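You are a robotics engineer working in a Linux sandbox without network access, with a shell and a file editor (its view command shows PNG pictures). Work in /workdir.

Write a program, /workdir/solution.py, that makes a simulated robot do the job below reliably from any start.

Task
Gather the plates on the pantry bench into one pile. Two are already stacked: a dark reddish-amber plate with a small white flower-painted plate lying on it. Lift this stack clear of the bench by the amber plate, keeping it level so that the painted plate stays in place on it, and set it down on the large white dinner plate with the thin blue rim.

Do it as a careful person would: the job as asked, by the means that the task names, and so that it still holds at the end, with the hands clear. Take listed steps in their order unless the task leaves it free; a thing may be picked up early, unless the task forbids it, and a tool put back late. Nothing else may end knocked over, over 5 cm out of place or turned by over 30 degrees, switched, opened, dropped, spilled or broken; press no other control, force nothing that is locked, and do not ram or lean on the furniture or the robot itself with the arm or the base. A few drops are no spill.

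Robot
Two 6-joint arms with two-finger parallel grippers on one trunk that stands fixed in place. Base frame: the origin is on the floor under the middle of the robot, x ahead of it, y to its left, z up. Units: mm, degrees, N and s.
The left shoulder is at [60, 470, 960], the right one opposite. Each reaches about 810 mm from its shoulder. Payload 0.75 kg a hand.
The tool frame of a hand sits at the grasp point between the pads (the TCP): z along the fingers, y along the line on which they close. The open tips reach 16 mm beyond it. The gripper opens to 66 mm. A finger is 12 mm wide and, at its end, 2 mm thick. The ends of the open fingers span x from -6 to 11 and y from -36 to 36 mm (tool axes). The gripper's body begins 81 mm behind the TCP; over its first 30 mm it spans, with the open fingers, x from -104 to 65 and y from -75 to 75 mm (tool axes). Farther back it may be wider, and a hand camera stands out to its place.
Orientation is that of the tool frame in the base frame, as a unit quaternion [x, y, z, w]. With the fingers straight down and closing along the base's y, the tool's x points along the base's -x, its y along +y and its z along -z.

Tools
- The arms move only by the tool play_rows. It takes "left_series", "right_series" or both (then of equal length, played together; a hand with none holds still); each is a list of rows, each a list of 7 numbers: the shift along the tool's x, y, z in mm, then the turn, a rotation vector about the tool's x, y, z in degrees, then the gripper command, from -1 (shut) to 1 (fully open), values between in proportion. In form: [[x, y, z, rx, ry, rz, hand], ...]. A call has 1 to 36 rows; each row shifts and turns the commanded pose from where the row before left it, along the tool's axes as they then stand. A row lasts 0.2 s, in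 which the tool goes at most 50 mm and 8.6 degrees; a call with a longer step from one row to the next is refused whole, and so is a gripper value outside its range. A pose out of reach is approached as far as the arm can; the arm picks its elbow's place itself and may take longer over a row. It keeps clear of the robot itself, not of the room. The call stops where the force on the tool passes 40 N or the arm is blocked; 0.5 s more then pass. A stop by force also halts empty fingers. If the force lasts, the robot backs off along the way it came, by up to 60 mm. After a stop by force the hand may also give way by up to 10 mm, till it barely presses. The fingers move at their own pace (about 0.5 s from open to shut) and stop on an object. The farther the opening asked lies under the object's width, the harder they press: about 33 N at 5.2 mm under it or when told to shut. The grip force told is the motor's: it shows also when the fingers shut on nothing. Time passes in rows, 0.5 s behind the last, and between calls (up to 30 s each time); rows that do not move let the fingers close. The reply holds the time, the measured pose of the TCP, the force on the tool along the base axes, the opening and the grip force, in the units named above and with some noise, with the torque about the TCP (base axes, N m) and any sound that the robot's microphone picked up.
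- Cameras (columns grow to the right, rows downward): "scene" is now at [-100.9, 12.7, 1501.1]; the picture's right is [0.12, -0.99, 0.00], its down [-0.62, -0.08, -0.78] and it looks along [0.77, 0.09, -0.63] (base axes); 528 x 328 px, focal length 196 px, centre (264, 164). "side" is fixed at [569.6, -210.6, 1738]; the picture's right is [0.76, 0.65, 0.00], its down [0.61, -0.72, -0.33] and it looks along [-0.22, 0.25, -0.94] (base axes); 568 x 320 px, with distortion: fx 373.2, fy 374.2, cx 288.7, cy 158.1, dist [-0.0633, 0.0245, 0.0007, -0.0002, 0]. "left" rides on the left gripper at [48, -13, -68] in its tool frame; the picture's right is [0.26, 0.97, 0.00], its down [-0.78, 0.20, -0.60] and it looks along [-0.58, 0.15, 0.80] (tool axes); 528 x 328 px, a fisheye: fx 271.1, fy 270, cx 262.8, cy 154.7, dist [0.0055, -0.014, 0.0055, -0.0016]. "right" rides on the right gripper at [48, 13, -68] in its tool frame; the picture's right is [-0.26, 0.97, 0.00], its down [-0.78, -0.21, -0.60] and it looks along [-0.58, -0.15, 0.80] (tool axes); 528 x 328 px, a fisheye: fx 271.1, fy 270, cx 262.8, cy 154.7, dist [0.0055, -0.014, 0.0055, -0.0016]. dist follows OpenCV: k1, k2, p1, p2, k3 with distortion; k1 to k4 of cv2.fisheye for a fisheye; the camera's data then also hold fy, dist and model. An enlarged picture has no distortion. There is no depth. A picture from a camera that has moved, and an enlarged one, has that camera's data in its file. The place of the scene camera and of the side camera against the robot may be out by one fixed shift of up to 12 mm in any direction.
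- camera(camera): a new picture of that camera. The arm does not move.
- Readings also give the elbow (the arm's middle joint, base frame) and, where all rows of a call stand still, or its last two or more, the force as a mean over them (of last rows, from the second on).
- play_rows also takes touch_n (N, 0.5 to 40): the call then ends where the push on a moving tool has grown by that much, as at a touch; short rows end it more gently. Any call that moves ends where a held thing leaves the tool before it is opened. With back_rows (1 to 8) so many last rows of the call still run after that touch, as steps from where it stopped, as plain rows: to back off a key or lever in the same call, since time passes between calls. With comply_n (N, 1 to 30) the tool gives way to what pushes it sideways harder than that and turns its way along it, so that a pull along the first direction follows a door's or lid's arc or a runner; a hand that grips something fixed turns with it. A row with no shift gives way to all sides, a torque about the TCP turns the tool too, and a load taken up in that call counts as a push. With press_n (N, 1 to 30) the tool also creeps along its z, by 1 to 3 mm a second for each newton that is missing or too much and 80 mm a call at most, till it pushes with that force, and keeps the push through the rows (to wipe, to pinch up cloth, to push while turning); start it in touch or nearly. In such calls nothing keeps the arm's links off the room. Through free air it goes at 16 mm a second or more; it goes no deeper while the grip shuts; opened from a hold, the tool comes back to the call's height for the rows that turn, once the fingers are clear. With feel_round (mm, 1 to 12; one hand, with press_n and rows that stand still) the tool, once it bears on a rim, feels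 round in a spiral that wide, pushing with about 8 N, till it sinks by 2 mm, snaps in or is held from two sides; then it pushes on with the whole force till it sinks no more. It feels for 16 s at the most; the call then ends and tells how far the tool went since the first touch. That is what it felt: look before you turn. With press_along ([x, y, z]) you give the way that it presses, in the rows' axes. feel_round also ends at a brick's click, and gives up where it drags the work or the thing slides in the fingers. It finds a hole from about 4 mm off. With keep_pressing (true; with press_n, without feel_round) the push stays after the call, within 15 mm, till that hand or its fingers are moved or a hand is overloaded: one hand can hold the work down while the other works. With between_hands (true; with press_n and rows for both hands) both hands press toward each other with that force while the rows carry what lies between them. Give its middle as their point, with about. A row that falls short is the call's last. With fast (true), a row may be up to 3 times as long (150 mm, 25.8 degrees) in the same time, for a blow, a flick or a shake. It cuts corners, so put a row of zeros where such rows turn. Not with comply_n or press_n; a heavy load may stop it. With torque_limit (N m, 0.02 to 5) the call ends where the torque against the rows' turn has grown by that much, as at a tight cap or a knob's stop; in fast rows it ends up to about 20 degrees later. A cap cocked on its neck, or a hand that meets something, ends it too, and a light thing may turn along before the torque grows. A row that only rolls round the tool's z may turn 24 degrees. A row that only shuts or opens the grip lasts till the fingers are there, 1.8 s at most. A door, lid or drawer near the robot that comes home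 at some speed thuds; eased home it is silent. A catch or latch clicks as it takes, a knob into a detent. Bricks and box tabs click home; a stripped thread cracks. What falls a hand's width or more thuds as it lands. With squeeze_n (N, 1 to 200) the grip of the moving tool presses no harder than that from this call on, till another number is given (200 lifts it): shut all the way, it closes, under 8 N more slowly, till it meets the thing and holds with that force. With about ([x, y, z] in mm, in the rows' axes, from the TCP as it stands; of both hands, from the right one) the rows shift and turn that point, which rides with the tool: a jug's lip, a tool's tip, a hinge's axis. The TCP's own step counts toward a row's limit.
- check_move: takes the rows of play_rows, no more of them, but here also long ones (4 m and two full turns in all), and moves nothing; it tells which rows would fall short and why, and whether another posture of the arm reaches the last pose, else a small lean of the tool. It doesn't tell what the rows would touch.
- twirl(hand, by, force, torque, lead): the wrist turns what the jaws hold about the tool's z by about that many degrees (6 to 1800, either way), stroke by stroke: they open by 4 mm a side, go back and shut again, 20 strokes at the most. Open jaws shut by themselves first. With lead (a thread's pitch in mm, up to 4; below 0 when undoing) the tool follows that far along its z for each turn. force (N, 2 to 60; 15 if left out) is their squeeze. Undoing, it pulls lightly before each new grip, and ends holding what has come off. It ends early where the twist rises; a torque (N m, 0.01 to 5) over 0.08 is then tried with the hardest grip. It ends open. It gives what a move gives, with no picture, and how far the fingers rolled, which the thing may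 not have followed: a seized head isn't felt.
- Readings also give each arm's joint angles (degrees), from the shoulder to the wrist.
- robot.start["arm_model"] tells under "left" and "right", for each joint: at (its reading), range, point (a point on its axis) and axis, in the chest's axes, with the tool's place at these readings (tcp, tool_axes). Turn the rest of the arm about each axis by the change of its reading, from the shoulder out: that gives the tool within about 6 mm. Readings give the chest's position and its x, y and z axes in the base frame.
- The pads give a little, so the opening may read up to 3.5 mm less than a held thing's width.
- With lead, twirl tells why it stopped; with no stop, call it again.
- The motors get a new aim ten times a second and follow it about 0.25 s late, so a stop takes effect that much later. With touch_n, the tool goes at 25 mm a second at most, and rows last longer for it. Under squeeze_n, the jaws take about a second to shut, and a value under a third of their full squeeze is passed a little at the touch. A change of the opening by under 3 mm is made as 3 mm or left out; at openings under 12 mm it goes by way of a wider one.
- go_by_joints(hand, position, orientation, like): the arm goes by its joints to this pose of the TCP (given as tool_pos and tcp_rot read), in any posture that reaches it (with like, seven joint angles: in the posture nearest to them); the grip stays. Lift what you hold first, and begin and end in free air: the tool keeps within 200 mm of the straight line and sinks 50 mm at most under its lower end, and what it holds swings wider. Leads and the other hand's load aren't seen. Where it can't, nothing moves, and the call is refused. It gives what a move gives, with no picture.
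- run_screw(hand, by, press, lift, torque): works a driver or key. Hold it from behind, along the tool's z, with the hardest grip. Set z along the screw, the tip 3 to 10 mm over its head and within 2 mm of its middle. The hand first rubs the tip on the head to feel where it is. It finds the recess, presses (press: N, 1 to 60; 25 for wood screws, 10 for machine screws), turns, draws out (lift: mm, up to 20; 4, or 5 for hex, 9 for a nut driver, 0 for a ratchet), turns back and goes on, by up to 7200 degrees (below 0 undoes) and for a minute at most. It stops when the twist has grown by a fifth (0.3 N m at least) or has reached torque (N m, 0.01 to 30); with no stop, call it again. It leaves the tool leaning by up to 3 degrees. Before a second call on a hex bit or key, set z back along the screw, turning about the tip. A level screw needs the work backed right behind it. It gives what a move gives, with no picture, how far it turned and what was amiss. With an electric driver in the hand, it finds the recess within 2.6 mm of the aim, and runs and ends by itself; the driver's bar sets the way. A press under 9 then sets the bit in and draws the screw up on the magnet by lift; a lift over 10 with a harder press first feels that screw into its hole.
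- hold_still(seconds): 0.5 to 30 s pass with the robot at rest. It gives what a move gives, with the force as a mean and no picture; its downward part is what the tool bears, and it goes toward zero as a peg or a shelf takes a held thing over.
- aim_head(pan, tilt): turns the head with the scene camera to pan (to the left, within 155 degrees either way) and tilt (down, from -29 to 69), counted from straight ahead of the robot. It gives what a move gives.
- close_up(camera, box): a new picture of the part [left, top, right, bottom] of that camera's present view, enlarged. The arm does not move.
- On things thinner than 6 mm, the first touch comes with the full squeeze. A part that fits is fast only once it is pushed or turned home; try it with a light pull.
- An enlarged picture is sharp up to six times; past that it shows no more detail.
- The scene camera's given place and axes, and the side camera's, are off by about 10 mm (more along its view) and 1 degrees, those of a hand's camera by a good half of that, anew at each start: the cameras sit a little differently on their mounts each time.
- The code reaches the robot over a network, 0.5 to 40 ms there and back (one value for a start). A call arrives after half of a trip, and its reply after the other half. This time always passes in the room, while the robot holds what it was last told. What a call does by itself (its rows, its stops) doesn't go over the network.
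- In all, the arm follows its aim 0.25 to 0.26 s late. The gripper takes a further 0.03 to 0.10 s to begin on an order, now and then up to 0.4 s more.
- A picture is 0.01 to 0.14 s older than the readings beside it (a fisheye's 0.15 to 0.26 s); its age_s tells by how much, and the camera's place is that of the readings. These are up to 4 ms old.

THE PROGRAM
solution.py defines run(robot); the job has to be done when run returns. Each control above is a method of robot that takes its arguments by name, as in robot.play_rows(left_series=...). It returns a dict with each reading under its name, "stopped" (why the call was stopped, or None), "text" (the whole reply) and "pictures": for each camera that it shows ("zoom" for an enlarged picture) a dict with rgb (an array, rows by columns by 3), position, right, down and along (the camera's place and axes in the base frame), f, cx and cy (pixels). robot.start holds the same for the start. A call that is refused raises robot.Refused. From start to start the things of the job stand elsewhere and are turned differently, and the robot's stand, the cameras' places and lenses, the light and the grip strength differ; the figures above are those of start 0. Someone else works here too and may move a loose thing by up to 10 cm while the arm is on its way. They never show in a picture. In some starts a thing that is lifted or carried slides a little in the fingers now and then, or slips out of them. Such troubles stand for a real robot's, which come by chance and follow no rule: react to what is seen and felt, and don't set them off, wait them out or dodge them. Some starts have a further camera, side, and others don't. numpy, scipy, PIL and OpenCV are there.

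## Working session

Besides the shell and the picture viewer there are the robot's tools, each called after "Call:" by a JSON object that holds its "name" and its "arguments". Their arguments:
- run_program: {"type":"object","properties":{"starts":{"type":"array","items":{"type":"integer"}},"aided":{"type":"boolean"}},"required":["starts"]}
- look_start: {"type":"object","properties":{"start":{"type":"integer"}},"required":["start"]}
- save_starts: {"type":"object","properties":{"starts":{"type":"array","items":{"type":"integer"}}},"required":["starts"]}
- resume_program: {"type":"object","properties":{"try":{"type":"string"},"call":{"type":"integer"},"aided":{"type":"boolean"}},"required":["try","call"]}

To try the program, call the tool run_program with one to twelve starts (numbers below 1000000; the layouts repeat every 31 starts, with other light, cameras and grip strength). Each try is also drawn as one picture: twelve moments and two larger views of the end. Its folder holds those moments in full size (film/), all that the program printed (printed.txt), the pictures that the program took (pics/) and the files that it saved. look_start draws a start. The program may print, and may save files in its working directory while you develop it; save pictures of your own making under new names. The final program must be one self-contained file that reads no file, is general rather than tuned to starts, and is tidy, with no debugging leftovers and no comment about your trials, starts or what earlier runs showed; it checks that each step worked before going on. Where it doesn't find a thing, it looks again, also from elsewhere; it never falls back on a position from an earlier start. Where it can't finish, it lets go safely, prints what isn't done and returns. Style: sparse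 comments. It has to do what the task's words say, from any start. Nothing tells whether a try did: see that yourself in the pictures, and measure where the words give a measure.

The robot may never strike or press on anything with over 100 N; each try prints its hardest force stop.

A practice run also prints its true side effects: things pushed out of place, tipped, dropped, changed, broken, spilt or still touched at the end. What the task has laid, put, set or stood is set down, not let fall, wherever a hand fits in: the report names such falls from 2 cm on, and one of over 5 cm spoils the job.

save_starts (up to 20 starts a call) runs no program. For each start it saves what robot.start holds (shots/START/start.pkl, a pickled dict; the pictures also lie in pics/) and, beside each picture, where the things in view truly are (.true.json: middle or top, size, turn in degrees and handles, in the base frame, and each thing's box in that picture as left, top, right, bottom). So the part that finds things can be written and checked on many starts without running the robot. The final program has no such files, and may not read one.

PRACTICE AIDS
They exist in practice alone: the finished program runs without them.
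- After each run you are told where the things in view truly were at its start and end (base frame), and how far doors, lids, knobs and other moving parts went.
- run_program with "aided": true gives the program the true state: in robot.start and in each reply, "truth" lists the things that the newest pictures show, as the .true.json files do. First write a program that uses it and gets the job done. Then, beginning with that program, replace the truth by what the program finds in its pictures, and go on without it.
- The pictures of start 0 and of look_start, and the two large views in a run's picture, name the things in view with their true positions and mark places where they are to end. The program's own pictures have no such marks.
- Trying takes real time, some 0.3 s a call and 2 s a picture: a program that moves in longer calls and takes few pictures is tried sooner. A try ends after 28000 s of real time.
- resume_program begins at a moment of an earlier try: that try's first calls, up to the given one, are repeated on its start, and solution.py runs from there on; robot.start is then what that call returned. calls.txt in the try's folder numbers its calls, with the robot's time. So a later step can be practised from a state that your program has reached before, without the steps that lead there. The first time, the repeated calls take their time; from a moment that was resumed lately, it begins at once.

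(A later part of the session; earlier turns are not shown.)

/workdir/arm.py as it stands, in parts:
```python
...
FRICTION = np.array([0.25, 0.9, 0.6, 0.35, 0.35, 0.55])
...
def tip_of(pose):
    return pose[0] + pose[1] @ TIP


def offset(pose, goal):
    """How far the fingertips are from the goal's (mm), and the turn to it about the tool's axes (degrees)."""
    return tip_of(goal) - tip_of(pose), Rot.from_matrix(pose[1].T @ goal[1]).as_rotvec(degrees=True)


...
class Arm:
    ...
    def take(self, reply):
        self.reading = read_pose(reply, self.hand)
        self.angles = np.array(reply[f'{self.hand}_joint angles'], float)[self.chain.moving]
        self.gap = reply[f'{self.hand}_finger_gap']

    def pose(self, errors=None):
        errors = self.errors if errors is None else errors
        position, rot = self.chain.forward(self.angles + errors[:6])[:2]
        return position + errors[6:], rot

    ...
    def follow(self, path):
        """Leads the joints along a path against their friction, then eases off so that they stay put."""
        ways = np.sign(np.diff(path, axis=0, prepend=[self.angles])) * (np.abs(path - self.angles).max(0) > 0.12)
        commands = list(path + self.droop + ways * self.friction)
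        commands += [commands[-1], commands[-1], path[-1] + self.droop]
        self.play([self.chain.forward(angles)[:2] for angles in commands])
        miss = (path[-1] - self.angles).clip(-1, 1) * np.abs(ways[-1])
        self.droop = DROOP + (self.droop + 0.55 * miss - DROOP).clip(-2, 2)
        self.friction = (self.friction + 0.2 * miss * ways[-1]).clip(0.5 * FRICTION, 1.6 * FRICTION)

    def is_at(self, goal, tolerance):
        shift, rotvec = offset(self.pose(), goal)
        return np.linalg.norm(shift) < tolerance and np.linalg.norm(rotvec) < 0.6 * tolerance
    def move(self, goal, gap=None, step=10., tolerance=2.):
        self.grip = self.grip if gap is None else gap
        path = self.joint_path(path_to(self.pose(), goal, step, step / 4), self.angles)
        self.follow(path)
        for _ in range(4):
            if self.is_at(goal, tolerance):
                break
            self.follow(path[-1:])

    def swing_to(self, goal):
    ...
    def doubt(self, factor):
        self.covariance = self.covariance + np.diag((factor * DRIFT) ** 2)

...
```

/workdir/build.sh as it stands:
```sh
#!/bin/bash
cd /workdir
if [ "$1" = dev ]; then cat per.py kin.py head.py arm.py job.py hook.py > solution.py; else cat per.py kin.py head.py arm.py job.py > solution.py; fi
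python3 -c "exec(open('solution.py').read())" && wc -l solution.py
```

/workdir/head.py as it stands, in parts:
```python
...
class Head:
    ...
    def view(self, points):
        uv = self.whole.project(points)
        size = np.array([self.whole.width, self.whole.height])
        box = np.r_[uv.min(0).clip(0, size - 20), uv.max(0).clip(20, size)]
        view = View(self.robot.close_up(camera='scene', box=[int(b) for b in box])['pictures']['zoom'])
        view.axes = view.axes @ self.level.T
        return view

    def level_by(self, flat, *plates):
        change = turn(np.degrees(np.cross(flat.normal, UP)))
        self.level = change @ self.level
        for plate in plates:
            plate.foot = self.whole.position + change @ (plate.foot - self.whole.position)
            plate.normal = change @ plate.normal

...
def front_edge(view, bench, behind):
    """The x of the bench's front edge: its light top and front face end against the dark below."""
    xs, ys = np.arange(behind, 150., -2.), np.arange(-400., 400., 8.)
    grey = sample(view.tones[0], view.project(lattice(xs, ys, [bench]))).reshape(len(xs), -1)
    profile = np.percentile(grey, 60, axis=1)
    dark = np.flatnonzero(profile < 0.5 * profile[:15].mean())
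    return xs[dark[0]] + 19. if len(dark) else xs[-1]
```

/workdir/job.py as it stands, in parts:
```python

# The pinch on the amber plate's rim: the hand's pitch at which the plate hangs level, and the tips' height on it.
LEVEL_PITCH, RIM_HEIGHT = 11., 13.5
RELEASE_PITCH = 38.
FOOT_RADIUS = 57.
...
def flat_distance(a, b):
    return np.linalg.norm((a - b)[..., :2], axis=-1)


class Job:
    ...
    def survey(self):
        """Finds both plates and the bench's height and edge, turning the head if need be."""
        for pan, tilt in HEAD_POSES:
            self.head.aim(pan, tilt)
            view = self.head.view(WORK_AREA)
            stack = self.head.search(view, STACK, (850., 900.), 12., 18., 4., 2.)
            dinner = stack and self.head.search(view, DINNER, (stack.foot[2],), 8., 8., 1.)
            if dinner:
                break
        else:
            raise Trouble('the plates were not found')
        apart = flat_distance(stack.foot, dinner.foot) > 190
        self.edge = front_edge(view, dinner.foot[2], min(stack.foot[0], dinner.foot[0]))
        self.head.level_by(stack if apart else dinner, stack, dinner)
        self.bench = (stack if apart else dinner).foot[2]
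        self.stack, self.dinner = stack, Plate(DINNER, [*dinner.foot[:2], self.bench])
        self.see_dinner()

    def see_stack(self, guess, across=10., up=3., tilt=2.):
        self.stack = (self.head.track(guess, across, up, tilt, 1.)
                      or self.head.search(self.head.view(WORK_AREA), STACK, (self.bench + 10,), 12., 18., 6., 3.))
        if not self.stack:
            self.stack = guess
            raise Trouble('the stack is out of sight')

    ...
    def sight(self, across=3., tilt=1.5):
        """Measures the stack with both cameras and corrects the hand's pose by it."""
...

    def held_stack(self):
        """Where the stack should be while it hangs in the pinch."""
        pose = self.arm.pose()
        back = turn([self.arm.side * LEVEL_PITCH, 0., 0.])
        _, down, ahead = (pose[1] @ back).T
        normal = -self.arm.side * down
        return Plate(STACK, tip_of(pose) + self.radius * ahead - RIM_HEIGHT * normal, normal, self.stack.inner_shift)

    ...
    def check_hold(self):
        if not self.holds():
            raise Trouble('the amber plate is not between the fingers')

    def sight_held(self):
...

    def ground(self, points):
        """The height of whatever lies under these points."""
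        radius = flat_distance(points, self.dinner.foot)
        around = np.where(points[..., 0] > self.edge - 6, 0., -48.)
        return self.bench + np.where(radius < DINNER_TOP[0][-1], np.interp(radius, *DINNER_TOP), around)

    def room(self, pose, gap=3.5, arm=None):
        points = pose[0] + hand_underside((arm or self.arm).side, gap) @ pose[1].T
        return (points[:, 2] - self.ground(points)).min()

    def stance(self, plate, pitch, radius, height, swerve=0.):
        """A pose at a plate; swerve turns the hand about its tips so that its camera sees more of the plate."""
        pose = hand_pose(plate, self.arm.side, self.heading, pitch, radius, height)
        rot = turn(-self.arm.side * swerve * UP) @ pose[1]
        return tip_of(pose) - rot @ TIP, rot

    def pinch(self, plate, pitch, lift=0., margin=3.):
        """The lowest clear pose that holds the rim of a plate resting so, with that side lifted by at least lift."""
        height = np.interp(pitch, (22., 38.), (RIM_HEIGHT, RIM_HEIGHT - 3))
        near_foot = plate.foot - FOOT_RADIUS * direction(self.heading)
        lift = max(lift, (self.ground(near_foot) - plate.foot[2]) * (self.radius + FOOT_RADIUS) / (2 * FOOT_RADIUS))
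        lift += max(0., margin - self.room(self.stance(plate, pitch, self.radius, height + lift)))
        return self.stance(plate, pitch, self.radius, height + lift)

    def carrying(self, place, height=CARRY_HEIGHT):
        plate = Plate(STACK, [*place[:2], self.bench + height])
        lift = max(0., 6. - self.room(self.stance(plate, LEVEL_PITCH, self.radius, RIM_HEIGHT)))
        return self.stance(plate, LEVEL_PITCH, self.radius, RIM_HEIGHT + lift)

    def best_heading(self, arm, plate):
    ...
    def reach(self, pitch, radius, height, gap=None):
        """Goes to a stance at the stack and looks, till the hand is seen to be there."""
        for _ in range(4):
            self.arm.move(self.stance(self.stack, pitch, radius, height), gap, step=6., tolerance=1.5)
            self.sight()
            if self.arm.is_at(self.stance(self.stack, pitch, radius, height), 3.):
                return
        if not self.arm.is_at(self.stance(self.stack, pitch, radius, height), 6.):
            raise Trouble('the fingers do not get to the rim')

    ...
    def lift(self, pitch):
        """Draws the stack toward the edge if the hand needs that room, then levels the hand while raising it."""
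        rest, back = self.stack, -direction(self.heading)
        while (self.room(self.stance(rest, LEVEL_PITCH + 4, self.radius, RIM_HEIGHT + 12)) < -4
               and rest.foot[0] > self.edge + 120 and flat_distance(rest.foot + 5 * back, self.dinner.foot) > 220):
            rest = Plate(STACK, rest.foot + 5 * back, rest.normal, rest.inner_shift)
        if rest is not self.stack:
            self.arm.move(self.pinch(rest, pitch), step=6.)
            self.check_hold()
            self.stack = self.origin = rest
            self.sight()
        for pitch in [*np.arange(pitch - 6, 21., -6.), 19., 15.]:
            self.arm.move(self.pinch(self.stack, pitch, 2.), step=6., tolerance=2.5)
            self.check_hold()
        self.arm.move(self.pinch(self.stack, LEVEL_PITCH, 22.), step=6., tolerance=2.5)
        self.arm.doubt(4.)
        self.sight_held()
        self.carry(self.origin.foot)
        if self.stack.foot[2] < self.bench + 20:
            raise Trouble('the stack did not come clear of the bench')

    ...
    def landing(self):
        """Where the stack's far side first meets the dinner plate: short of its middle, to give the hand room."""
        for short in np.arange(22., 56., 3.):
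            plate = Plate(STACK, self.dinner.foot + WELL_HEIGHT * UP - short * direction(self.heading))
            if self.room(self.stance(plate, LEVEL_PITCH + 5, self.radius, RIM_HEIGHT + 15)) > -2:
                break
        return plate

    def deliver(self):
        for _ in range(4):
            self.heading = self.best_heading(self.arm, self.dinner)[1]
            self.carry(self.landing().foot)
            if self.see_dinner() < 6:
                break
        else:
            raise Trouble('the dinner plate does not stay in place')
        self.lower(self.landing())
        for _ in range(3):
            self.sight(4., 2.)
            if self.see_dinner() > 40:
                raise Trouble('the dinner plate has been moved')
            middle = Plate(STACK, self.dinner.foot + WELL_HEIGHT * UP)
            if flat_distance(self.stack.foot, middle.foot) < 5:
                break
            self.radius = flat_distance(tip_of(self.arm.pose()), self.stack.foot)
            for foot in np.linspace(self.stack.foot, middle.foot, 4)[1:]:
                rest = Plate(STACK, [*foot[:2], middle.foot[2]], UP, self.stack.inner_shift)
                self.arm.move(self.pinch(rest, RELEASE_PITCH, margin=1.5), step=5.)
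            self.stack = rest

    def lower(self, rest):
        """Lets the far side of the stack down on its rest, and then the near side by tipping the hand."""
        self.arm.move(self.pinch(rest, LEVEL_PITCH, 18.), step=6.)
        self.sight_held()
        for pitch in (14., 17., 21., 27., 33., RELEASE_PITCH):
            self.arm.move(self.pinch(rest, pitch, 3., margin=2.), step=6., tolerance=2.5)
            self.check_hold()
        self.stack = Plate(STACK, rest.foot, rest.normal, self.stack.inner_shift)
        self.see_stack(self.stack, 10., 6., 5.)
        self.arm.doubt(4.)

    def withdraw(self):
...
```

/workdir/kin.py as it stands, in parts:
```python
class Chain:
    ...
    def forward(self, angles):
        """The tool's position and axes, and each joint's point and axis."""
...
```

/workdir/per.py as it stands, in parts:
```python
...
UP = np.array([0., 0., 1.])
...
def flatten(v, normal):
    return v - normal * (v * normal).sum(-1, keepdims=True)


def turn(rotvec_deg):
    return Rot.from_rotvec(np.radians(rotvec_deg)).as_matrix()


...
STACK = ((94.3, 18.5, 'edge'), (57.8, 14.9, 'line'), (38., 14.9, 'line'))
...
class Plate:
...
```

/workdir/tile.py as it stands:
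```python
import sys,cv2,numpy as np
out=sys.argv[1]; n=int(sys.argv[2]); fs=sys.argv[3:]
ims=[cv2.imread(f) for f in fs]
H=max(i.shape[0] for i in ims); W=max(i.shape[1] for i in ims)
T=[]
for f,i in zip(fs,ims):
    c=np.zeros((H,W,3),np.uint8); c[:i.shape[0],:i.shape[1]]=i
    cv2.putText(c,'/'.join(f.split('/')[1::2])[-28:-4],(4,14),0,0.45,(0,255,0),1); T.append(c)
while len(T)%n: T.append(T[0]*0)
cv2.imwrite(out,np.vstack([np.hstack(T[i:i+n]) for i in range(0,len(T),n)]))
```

```bash
cd /workdir; python3 - <<'E'
s=open('arm.py').read()
s=s.replace('''        self.gap = reply[f'{self.hand}_finger_gap']
''','''        self.gap = reply[f'{self.hand}_finger_gap']
        self.presses_down = reply[f'{self.hand}_force'][2] > 9
''')
s=s.replace('''        miss = (path[-1] - self.angles).clip(-1, 1) * np.abs(ways[-1])
''','''        if self.presses_down and offset(self.reading, self.chain.forward(path[-1]))[0][2] < 0:
            return False
        miss = (path[-1] - self.angles).clip(-1, 1) * np.abs(ways[-1])
''')
s=s.replace('''1.6 * FRICTION)

    def is_at''','''1.6 * FRICTION)
        return True

    def is_at''')
s=s.replace('''        self.follow(path)
        for _ in range(4):
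            if self.is_at(goal, tolerance):
                break
            self.follow(path[-1:])
''','''        for _ in range(4):
            if not self.follow(path) or self.is_at(goal, tolerance):
                break
            path = path[-1:]
''')
s=s.replace('''"""Leads the joints along a path against their friction, then eases off so that they stay put."""''','''"""Leads the joints along a path against their friction and eases off; False if the hand is held up."""''')
open('arm.py','w').write(s)

s=open('head.py').read()
s=s.replace("xs[dark[0]] + 19.","xs[dark[0]] + 14.")
open('head.py','w').write(s)

s=open('job.py').read()
s=s.replace('''# The pinch on the amber plate's rim: the hand's pitch at which the plate hangs level, and the tips' height on it.
LEVEL_PITCH, RIM_HEIGHT = 11., 13.5
''','''# The hand's pitch at which the pinched plate hangs level, against the gap that its weight pries open.
HANG = ((3.7, 5.8, 8.), (11., 6.5, 2.))
LEVEL_PITCH, RIM_HEIGHT = 7., 13.5
''')
s=s.replace('''        self.edge = front_edge(view, dinner.foot[2], min(stack.foot[0], dinner.foot[0]))
        self.head.level_by(stack if apart else dinner, stack, dinner)
        self.bench = (stack if apart else dinner).foot[2]
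''','''        self.head.level_by(stack if apart else dinner, stack, dinner)
        self.bench = (stack if apart else dinner).foot[2]
        view.axes = view.axes @ self.head.level.T
        self.edge = front_edge(view, self.bench, min(stack.foot[0], dinner.foot[0]))
''')
s=s.replace('''    def held_stack(self):''','''    def hang(self):
        return np.interp(self.arm.gap, *HANG)

    def held_stack(self):''')
s=s.replace("turn([self.arm.side * LEVEL_PITCH, 0., 0.])","turn([self.arm.side * self.hang(), 0., 0.])")
s=s.replace("(RIM_HEIGHT, RIM_HEIGHT - 3)","(RIM_HEIGHT, RIM_HEIGHT - 1.5)")
s=s.replace('''        lift = max(0., 6. - self.room(self.stance(plate, LEVEL_PITCH, self.radius, RIM_HEIGHT)))
        return self.stance(plate, LEVEL_PITCH, self.radius, RIM_HEIGHT + lift)
''','''        return self.pinch(plate, self.hang(), margin=5.)

    def overhangs(self, plate):
        """Whether the gripper's body hangs beyond the bench's edge when it holds a plate level there."""
        return self.room(self.stance(plate, LEVEL_PITCH, self.radius, RIM_HEIGHT + 28)) > 0
''')
s=s.replace('''        while (self.room(self.stance(rest, LEVEL_PITCH + 4, self.radius, RIM_HEIGHT + 12)) < -4
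               and rest.foot[0] > self.edge + 120 and flat_distance(rest.foot + 5 * back, self.dinner.foot) > 220):''','''        while (not self.overhangs(rest) and rest.foot[0] > self.edge + 110
               and flat_distance(rest.foot + 5 * back, self.dinner.foot) > 220):''')
s=s.replace("19., 15.]:","19., 15., 11.]:")
s=s.replace("self.pinch(self.stack, LEVEL_PITCH, 22.)","self.pinch(self.stack, LEVEL_PITCH, 24.)")
s=s.replace('''np.arange(22., 56., 3.)''','''np.arange(24., 64., 3.)''')
s=s.replace('''            if self.room(self.stance(plate, LEVEL_PITCH + 5, self.radius, RIM_HEIGHT + 15)) > -2:''','''            if self.overhangs(plate):''')
s=s.replace('''        for _ in range(3):
            self.sight(4., 2.)
            if self''','''        for _ in range(3):
            if self''')
s=s.replace('''            self.radius = flat_distance(tip_of(self.arm.pose()), self.stack.foot)
            for foot''','''            for foot''')
s=s.replace('''RELEASE_PITCH, margin=1.5), step=5.)
            self.stack = rest
''','''RELEASE_PITCH, margin=2.5), step=5.)
            self.stack = rest
            self.sight_resting()
''')
s=s.replace('''        self.arm.move(self.pinch(rest, LEVEL_PITCH, 18.), step=6.)
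        self.sight_held()
        for pitch in (14., 17., 21., 27., 33., RELEASE_PITCH):
            self.arm.move(self.pinch(rest, pitch, 3., margin=2.), step=6., tolerance=2.5)
            self.check_hold()
        self.stack = Plate(STACK, rest.foot, rest.normal, self.stack.inner_shift)
        self.see_stack(self.stack, 10., 6., 5.)
        self.arm.doubt(4.)
''','''        self.arm.move(self.pinch(rest, self.hang(), 18.), step=6.)
        self.sight_held()
        for pitch in (12., 16., 22., 30.):
            self.arm.move(self.pinch(rest, pitch, 6.), step=6., tolerance=2.5)
            self.check_hold()
        self.stack = Plate(STACK, rest.foot + 4 * UP, rest.normal, self.stack.inner_shift)
        self.arm.doubt(4.)
        self.sight_resting()
        rest = Plate(STACK, [*self.stack.foot[:2], rest.foot[2]])
        self.arm.move(self.pinch(rest, RELEASE_PITCH, 2.), step=6.)
''')
s=s.replace('''    def ground(self''','''    def sight_resting(self):
        """As sight, for a stack that rests on its far side in the pinch; the hand keeps its place on the rim."""
        self.check_hold()
        self.sight(4., 3.)
        to_middle = flatten(self.stack.foot - tip_of(self.arm.pose()), self.stack.normal)
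        self.radius = np.linalg.norm(to_middle)

    def ground(self''')
s=s.replace("def see_stack(self, guess, across=10., up=3., tilt=2.):","def see_stack(self, guess, across=10., up=4., tilt=3.):")
open('job.py','w').write(s)
E
./build.sh dev; cat > lg.sh <<'E'
#!/bin/bash
# compact log: lg.sh run [from] [to]
sed -n "${2:-1},${3:-\$}p" /workdir/runs/$1*/log.txt | sed 's/\[ */[/g; s/ *\]/]/g; s/  */ /g; s/, / /g; s/\.0\([] ]\)/\1/g; s/np.float64//' | cut -c1-${W:-230}
E
chmod +x lg.sh
```

```text
876 solution.py
```

Call:
{"name": "run_program", "arguments": {"starts": [1], "aided": true}}

```text
start 1: the program ran to its end; ended at 114 s after 85 calls; force stops 0; side effects: plate is still touched; amber plate is still touched; picture: runs/009_start1/film.png
truly, at the start (base frame, mm): amber dessert plate middle [400.0, 24.0, 891.0], turned 90.0 degrees; dinner plate middle [410.0, 270.0, 892.0], turned -81.0 degrees; painted plate middle [400.0, 24.0, 891.0], turned 90.0 degrees; beaker of coffee beans middle [420.0, -286.0, 923.0], turned -90.0 degrees; clay wine jug middle [400.0, 482.0, 945.0], turned -90.0 degrees; coffee mill crank middle [593.0, -300.0, 1022.0], turned to 0.0 degrees (shut 0.0, open 360.0)
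truly, at the end (base frame, mm): amber dessert plate middle [410.0, 271.0, 897.0], turned 97.0 degrees; dinner plate middle [409.0, 270.0, 892.0], turned -81.0 degrees; painted plate middle [409.0, 271.0, 897.0], turned 96.0 degrees; clay wine jug middle [400.0, 482.0, 945.0], turned -90.0 degrees; lid middle [400.0, -600.0, 1004.0], turned -90.0 degrees; screw jar of lentils middle [400.0, -600.0, 944.0], turned -90.0 degrees; beaker of coffee beans middle [420.0, -286.0, 923.0], turned -90.0 degrees; lid middle [400.0, -750.0, 1004.0], turned -90.0 degrees; coffee mill crank middle [593.0, -300.0, 1022.0], turned to 0.0 degrees (shut 0.0, open 360.0); meat mincer crank middle [593.0, 550.0, 1022.0], turned to 0.0 degrees (shut 0.0, open 360.0); screw jar of chickpeas middle [400.0, -750.0, 944.0], turned -90.0 degrees; burger press ram middle [730.0, 200.0, 1045.0], slid to 0.0 (shut 0.0, open 85.0)
truly, parts that move: coffee mill crank turns from 0 (shut) to 360 (open) degrees: 0 at the start, 0 to 0 on the way, 0 at the end; meat mincer crank turns from 0 (shut) to 360 (open) degrees: 0 at the start, 0 to 0 on the way, 0 at the end; burger press ram slides from 0 (shut) to 85 (open) mm: 0 at the start, 0 to 0 on the way, 0 at the end
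elf.sight_resting()
    ~~~~~~~~~~~~~~~~~~^^
  File "solution.py", line 640, in sight_resting
    self.sight(4., 3.)
    ~~~~~~~~~~^^^^^^^^
  File "solution.py", line 608, in sight
    raise Trouble('the hand camera does not see the stack')
<run_path>.Trouble: the hand camera does not see the stack

{'tilt': 6, 'calls': 85, 'top': 919.0, 't': 113.5, 'seen_tilt': 5.6}
```

```bash
cd /workdir; ./lg.sh 009 15
```

```text
 38 move x1 goal [331.5 30.8 891.3] p19 miss [1. 1.5 0.4] [0.2 -0.3 -0.4] gap 4.1 F [-1.8 -0.9 -1.6] droop [-0.1 -1.1 -0.5 0.5 -0. 0.4] T[401 24 891] 0 880.0
 39 move x1 goal [331.5 30.8 891.3] p15 miss [1.3 0.1 -0.1] [0.3 -0.1 0.1] gap 3.6 F [-0.6 3.4 0.8] droop [-0.2 -1. -0.5 0.3 -0.2 0.5] T[400 26 892] 1 879.0
 43 move x4 goal [331.5 30.8 895.3] p11 miss [-0.8 -2.5 3.8] [0.5 0.7 -0.3] gap 3.6 F [-0.9 6 -2.1] droop [0. -1.7 -0.5 -0.2 -0.4 0.1] T[402 30 893] 2 878.0
 45 move x2 goal [331.5 30.8 913.3] p7 miss [0.5 -0. -0.6] [0. -0. 0.2] gap 3.6 F [-0.5 -2.1 -5.3] droop [0. -1.7 -0.5 -0.5 -0.3 -0.1] T[401 27 922] 6 897.0
 46 LOOK r74 h13.5 p11 fix [2.8 1.4 -1.2] [1. -0.8 -1.7] sup [] [0.68 1 1] stack [408.5 26.8 906.] [-5.1 2.2] [-1.9 0.1] err [-1.9 0.3 0.6 7.2 -2.7 3.7 9.8 5.3 -0.3] T[401 27 922] 6 897.0
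 49 move x3 goal [331.5 30.8 927.3] p11 miss [-0.3 0.9 0.7] [0.3 -0.2 0.1] gap 4.3 F [0.3 -6 -7.1] droop [0.1 -1.8 -0.4 -0.8 -0.6 -0.] T[403 21 923] 3 907.0
 50 LOOK r74 h13.5 p9.7 fix [3.5 -2.2 -1.4] [-1.1 -0.2 -0.7] sup [] [0.61 1 1] stack [408.6 21.3 907.4] [3.3 0.5] [-1.6 -0.4] err [-2.4 0.4 0.1 8. -1.8 3.6 10.7 3.9 0.8] T[403 21 923] 3 907.0
== lift None heading -5 edge 277.25727337196923 bench 875.8048706447266 stack [408.6 21.3 907.4] dinner [417.7 270.5 875.8] [0.98] ('left' (0.75) [0.17 1.12 0.49 0.37 0.29 0.29])
 52 move x2 goal [329.6 104.4 927.3] p10 miss [0.1 0.7 -1.] [-0.3 -0.2 -0.1] gap 4.3 F [1.6 5.3 -2.5] droop [-0. -1.5 -0.5 -0.7 -0.6 -0.2] T[398 104 928] 0 916.0
 53 LOOK r74 h13.5 p9.7 fix [1.5 2. -1.7] [-0.7 0.3 -0.] sup [] [0.61 1 1] stack [405.1 105. 912.3] [0.6 -0.] [-1.9 -0.7] err [-2.1 0.2 0.2 8.4 -1.3 3.6 14.4 6.8 1.1] T[398 104 928] 0 916.0
 54 move x1 goal [324.7 187.4 927.3] p10 miss [-1.4 1.2 -1.4] [-0.3 -0.1 0.4] gap 4.3 F [0 -7.1 -9.2] droop [0.1 -1.5 -0.4 -0.5 -0.5 -0.3] T[392 185 929] 1 917.0
 55 LOOK r74 h13.5 p9.7 fix [0.3 0.2 -2.3] [-0.4 0.2 -0.] sup [] [0.57 1 1] stack [400.4 186.1 912.7] [0.1 0.5] [-1.9 -1.] err [-2. 0.1 0.2 8.6 -0.9 3.5 15.6 7.7 -0.2] T[392 185 929] 1 917.0
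 56 move x1 goal [319.7 270.5 927.3] p10 miss [-0.2 0.2 -1.6] [-0.2 -0. 0.3] gap 4.3 F [0.7 -0.6 -8.7] droop [0.1 -1.4 -0.4 -0.5 -0.4 -0.3] T[384 268 930] 1 918.0
 57 LOOK r74 h13.5 p9.7 fix [-0.2 -0.7 -1.2] [-0.2 0.2 -0.1] sup [] [0.57 1 1] stack [393.7 269.3 914.3] [-0.1 0.5] [-2.1 -1.1] err [-2. -0. 0.2 8.5 -0.7 3.5 15.5 7.8 -1.4] T[384 268 930] 1 918.0
 60 move x2 goal [319.6 270.5 914.9] p10 miss [-0.5 -0.6 0.7] [-0. 0.3 -0.2] gap 4.3 F [-1.1 -2.7 -10.6] droop [0.1 -1.1 -0.4 -0.4 -0.5 -0.1] T[385 270 916] 1 903.0
 61 LOOK r74 h13.5 p9.7 fix [-0.3 -0.2 -0.] [-0.1 0.1 0.1] sup [] [0.54 1 1] stack [393.8 271.1 900.6] [0.1 -0.3] [-1.9 -1.] err [-2. -0. 0.2 8.4 -0.6 3.5 15.4 7.7 -1.1] T[385 270 916] 1 903.0
 62 move x1 goal [319.6 270.5 907.6] p12 miss [-0.5 1.4 -1.3] [-0.1 -0.3 0.2] gap 4.3 F [-2 -0.2 -4.4] droop [0.2 -0.9 -0.4 -0.2 -0.5 -0.1] T[385 268 908] 1 894.0
 63 move x1 goal [319.6 270.5 906.4] p16 miss [0.3 -0.4 -0.6] [-0. -0. 0.2] gap 4.3 F [-1.1 7.2 -2.2] droop [0.1 -0.8 -0.4 -0.2 -0.5 -0.2] T[384 270 901] 5 880.0
 65 move x2 goal [319.6 270.5 904.6] p22 miss [-1. 1. -0.6] [-0. -0.2 0.2] gap 3.6 F [3.9 -1.1 -2.3] droop [0.4 -0.7 -0.2 0.1 -0.5 -0.1] T[386 269 900] 5 880.0
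 68 move x3 goal [319.6 270.5 902.2] p30 miss [-1.1 0.4 -1.7] [-0.3 -0.1 -0.1] gap 4.8 F [1.3 2.9 -0.7] droop [0.2 -0.5 -0.1 0.3 0.1 -0.1] T[387 269 900] 4 881.0
 71 LOOK r82.5 h14.8 p24.4 fix [-7. 2.4 1.1] [0.3 1. 2.8] sup [0.25 0.3 0.75] [0.53 1 1] stack [394.4 270.2 883.8] [4.7 0.] [-1.2 -0.9] err [-1.4 -1.1 1.5 7.6 -0.4 1.6 11.7 8.4 -0.9] T[387 269 900] 4 881.0
 75 move x4 goal [312.3 270.2 902.1] p38 miss [-0.9 0.9 -1.5] [-0.4 -0.2 -0.1] gap 6.7 F [7.1 5.5 3.4] droop [0.2 -0.3 0.1 0.9 0.3 -0.] T[387 268 900] 4 881.0
== lower None heading 0 edge 277.25727337196923 bench 875.8048706447266 stack [394.4 270.2 883.8] dinner [417.6 270.5 875.8] [0.89] ('left' (0.75) [0.15 0.68 0.52 0.56 0.35 0.28])
 80 move x4 goal [319.9 270.3 899.8] p38 miss [-0.7 0.3 -0.6] [-0.1 -0.1 -0.1] gap 7.2 F [0.7 0.7 4.6] droop [-0.2 -0.2 0.2 0.9 0.2 0.3] T[395 270 898] 3 882.0
 81 move x1 goal [327.4 270.4 898.1] p38 miss [0.5 0.9 -0.2] [-0. 0.1 0.4] gap 7.2 F [-2 -8 8.9] droop [-0.4 -0.2 0.3 0.7 0.4 0.2] T[402 270 898] 2 882.0
 82 move x1 goal [334.9 270.4 896.4] p38 miss [-0.1 0.2 -0.3] [-0. -0.2 -0.2] gap 7.4 F [-3.1 -3.8 5.4] droop [-0.3 -0.2 0.2 0.8 0.3 0.2] T[410 271 897] 1 883.0
TROUBLE the hand camera does not see the stack
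Traceback (most recent call last):
 File "solution.py" line 873 in run
 try: _run(_Spy(robot))
 ~~~~^^^^^^^^^^^^^
 File "solution.py" line 820 in run
 job.deliver()
 ~~~~~~~~~~~^^
 File "solution.py" line 852 in g
 c = _ST['calls']; r = f(self *a **k); after(self r _ST['calls'] - c *a **k); return r
 ~^^^^^^^^^^^^^^^
 File "solution.py" line 782 in deliver
 self.sight_resting()
 ~~~~~~~~~~~~~~~~~~^^
 File "solution.py" line 640 in sight_resting
 self.sight(4. 3.)
 ~~~~~~~~~~^^^^^^^^
 File "solution.py" line 608 in sight
 raise Trouble('the hand camera does not see the stack')
<run_path>.Trouble: the hand camera does not see the stack
```

```bash
cd /workdir; f=$(ls runs/009_start1/pics/*left.png | tail -3); g=$(ls runs/009_start1/pics/*zoom.png | tail -3); echo $f $g; python3 tile.py v/t.png 3 $f $g
```

```text
runs/009_start1/pics/039_left.png runs/009_start1/pics/086_left.png runs/009_start1/pics/103_left.png runs/009_start1/pics/083_zoom.png runs/009_start1/pics/092_zoom.png runs/009_start1/pics/101_zoom.png
```

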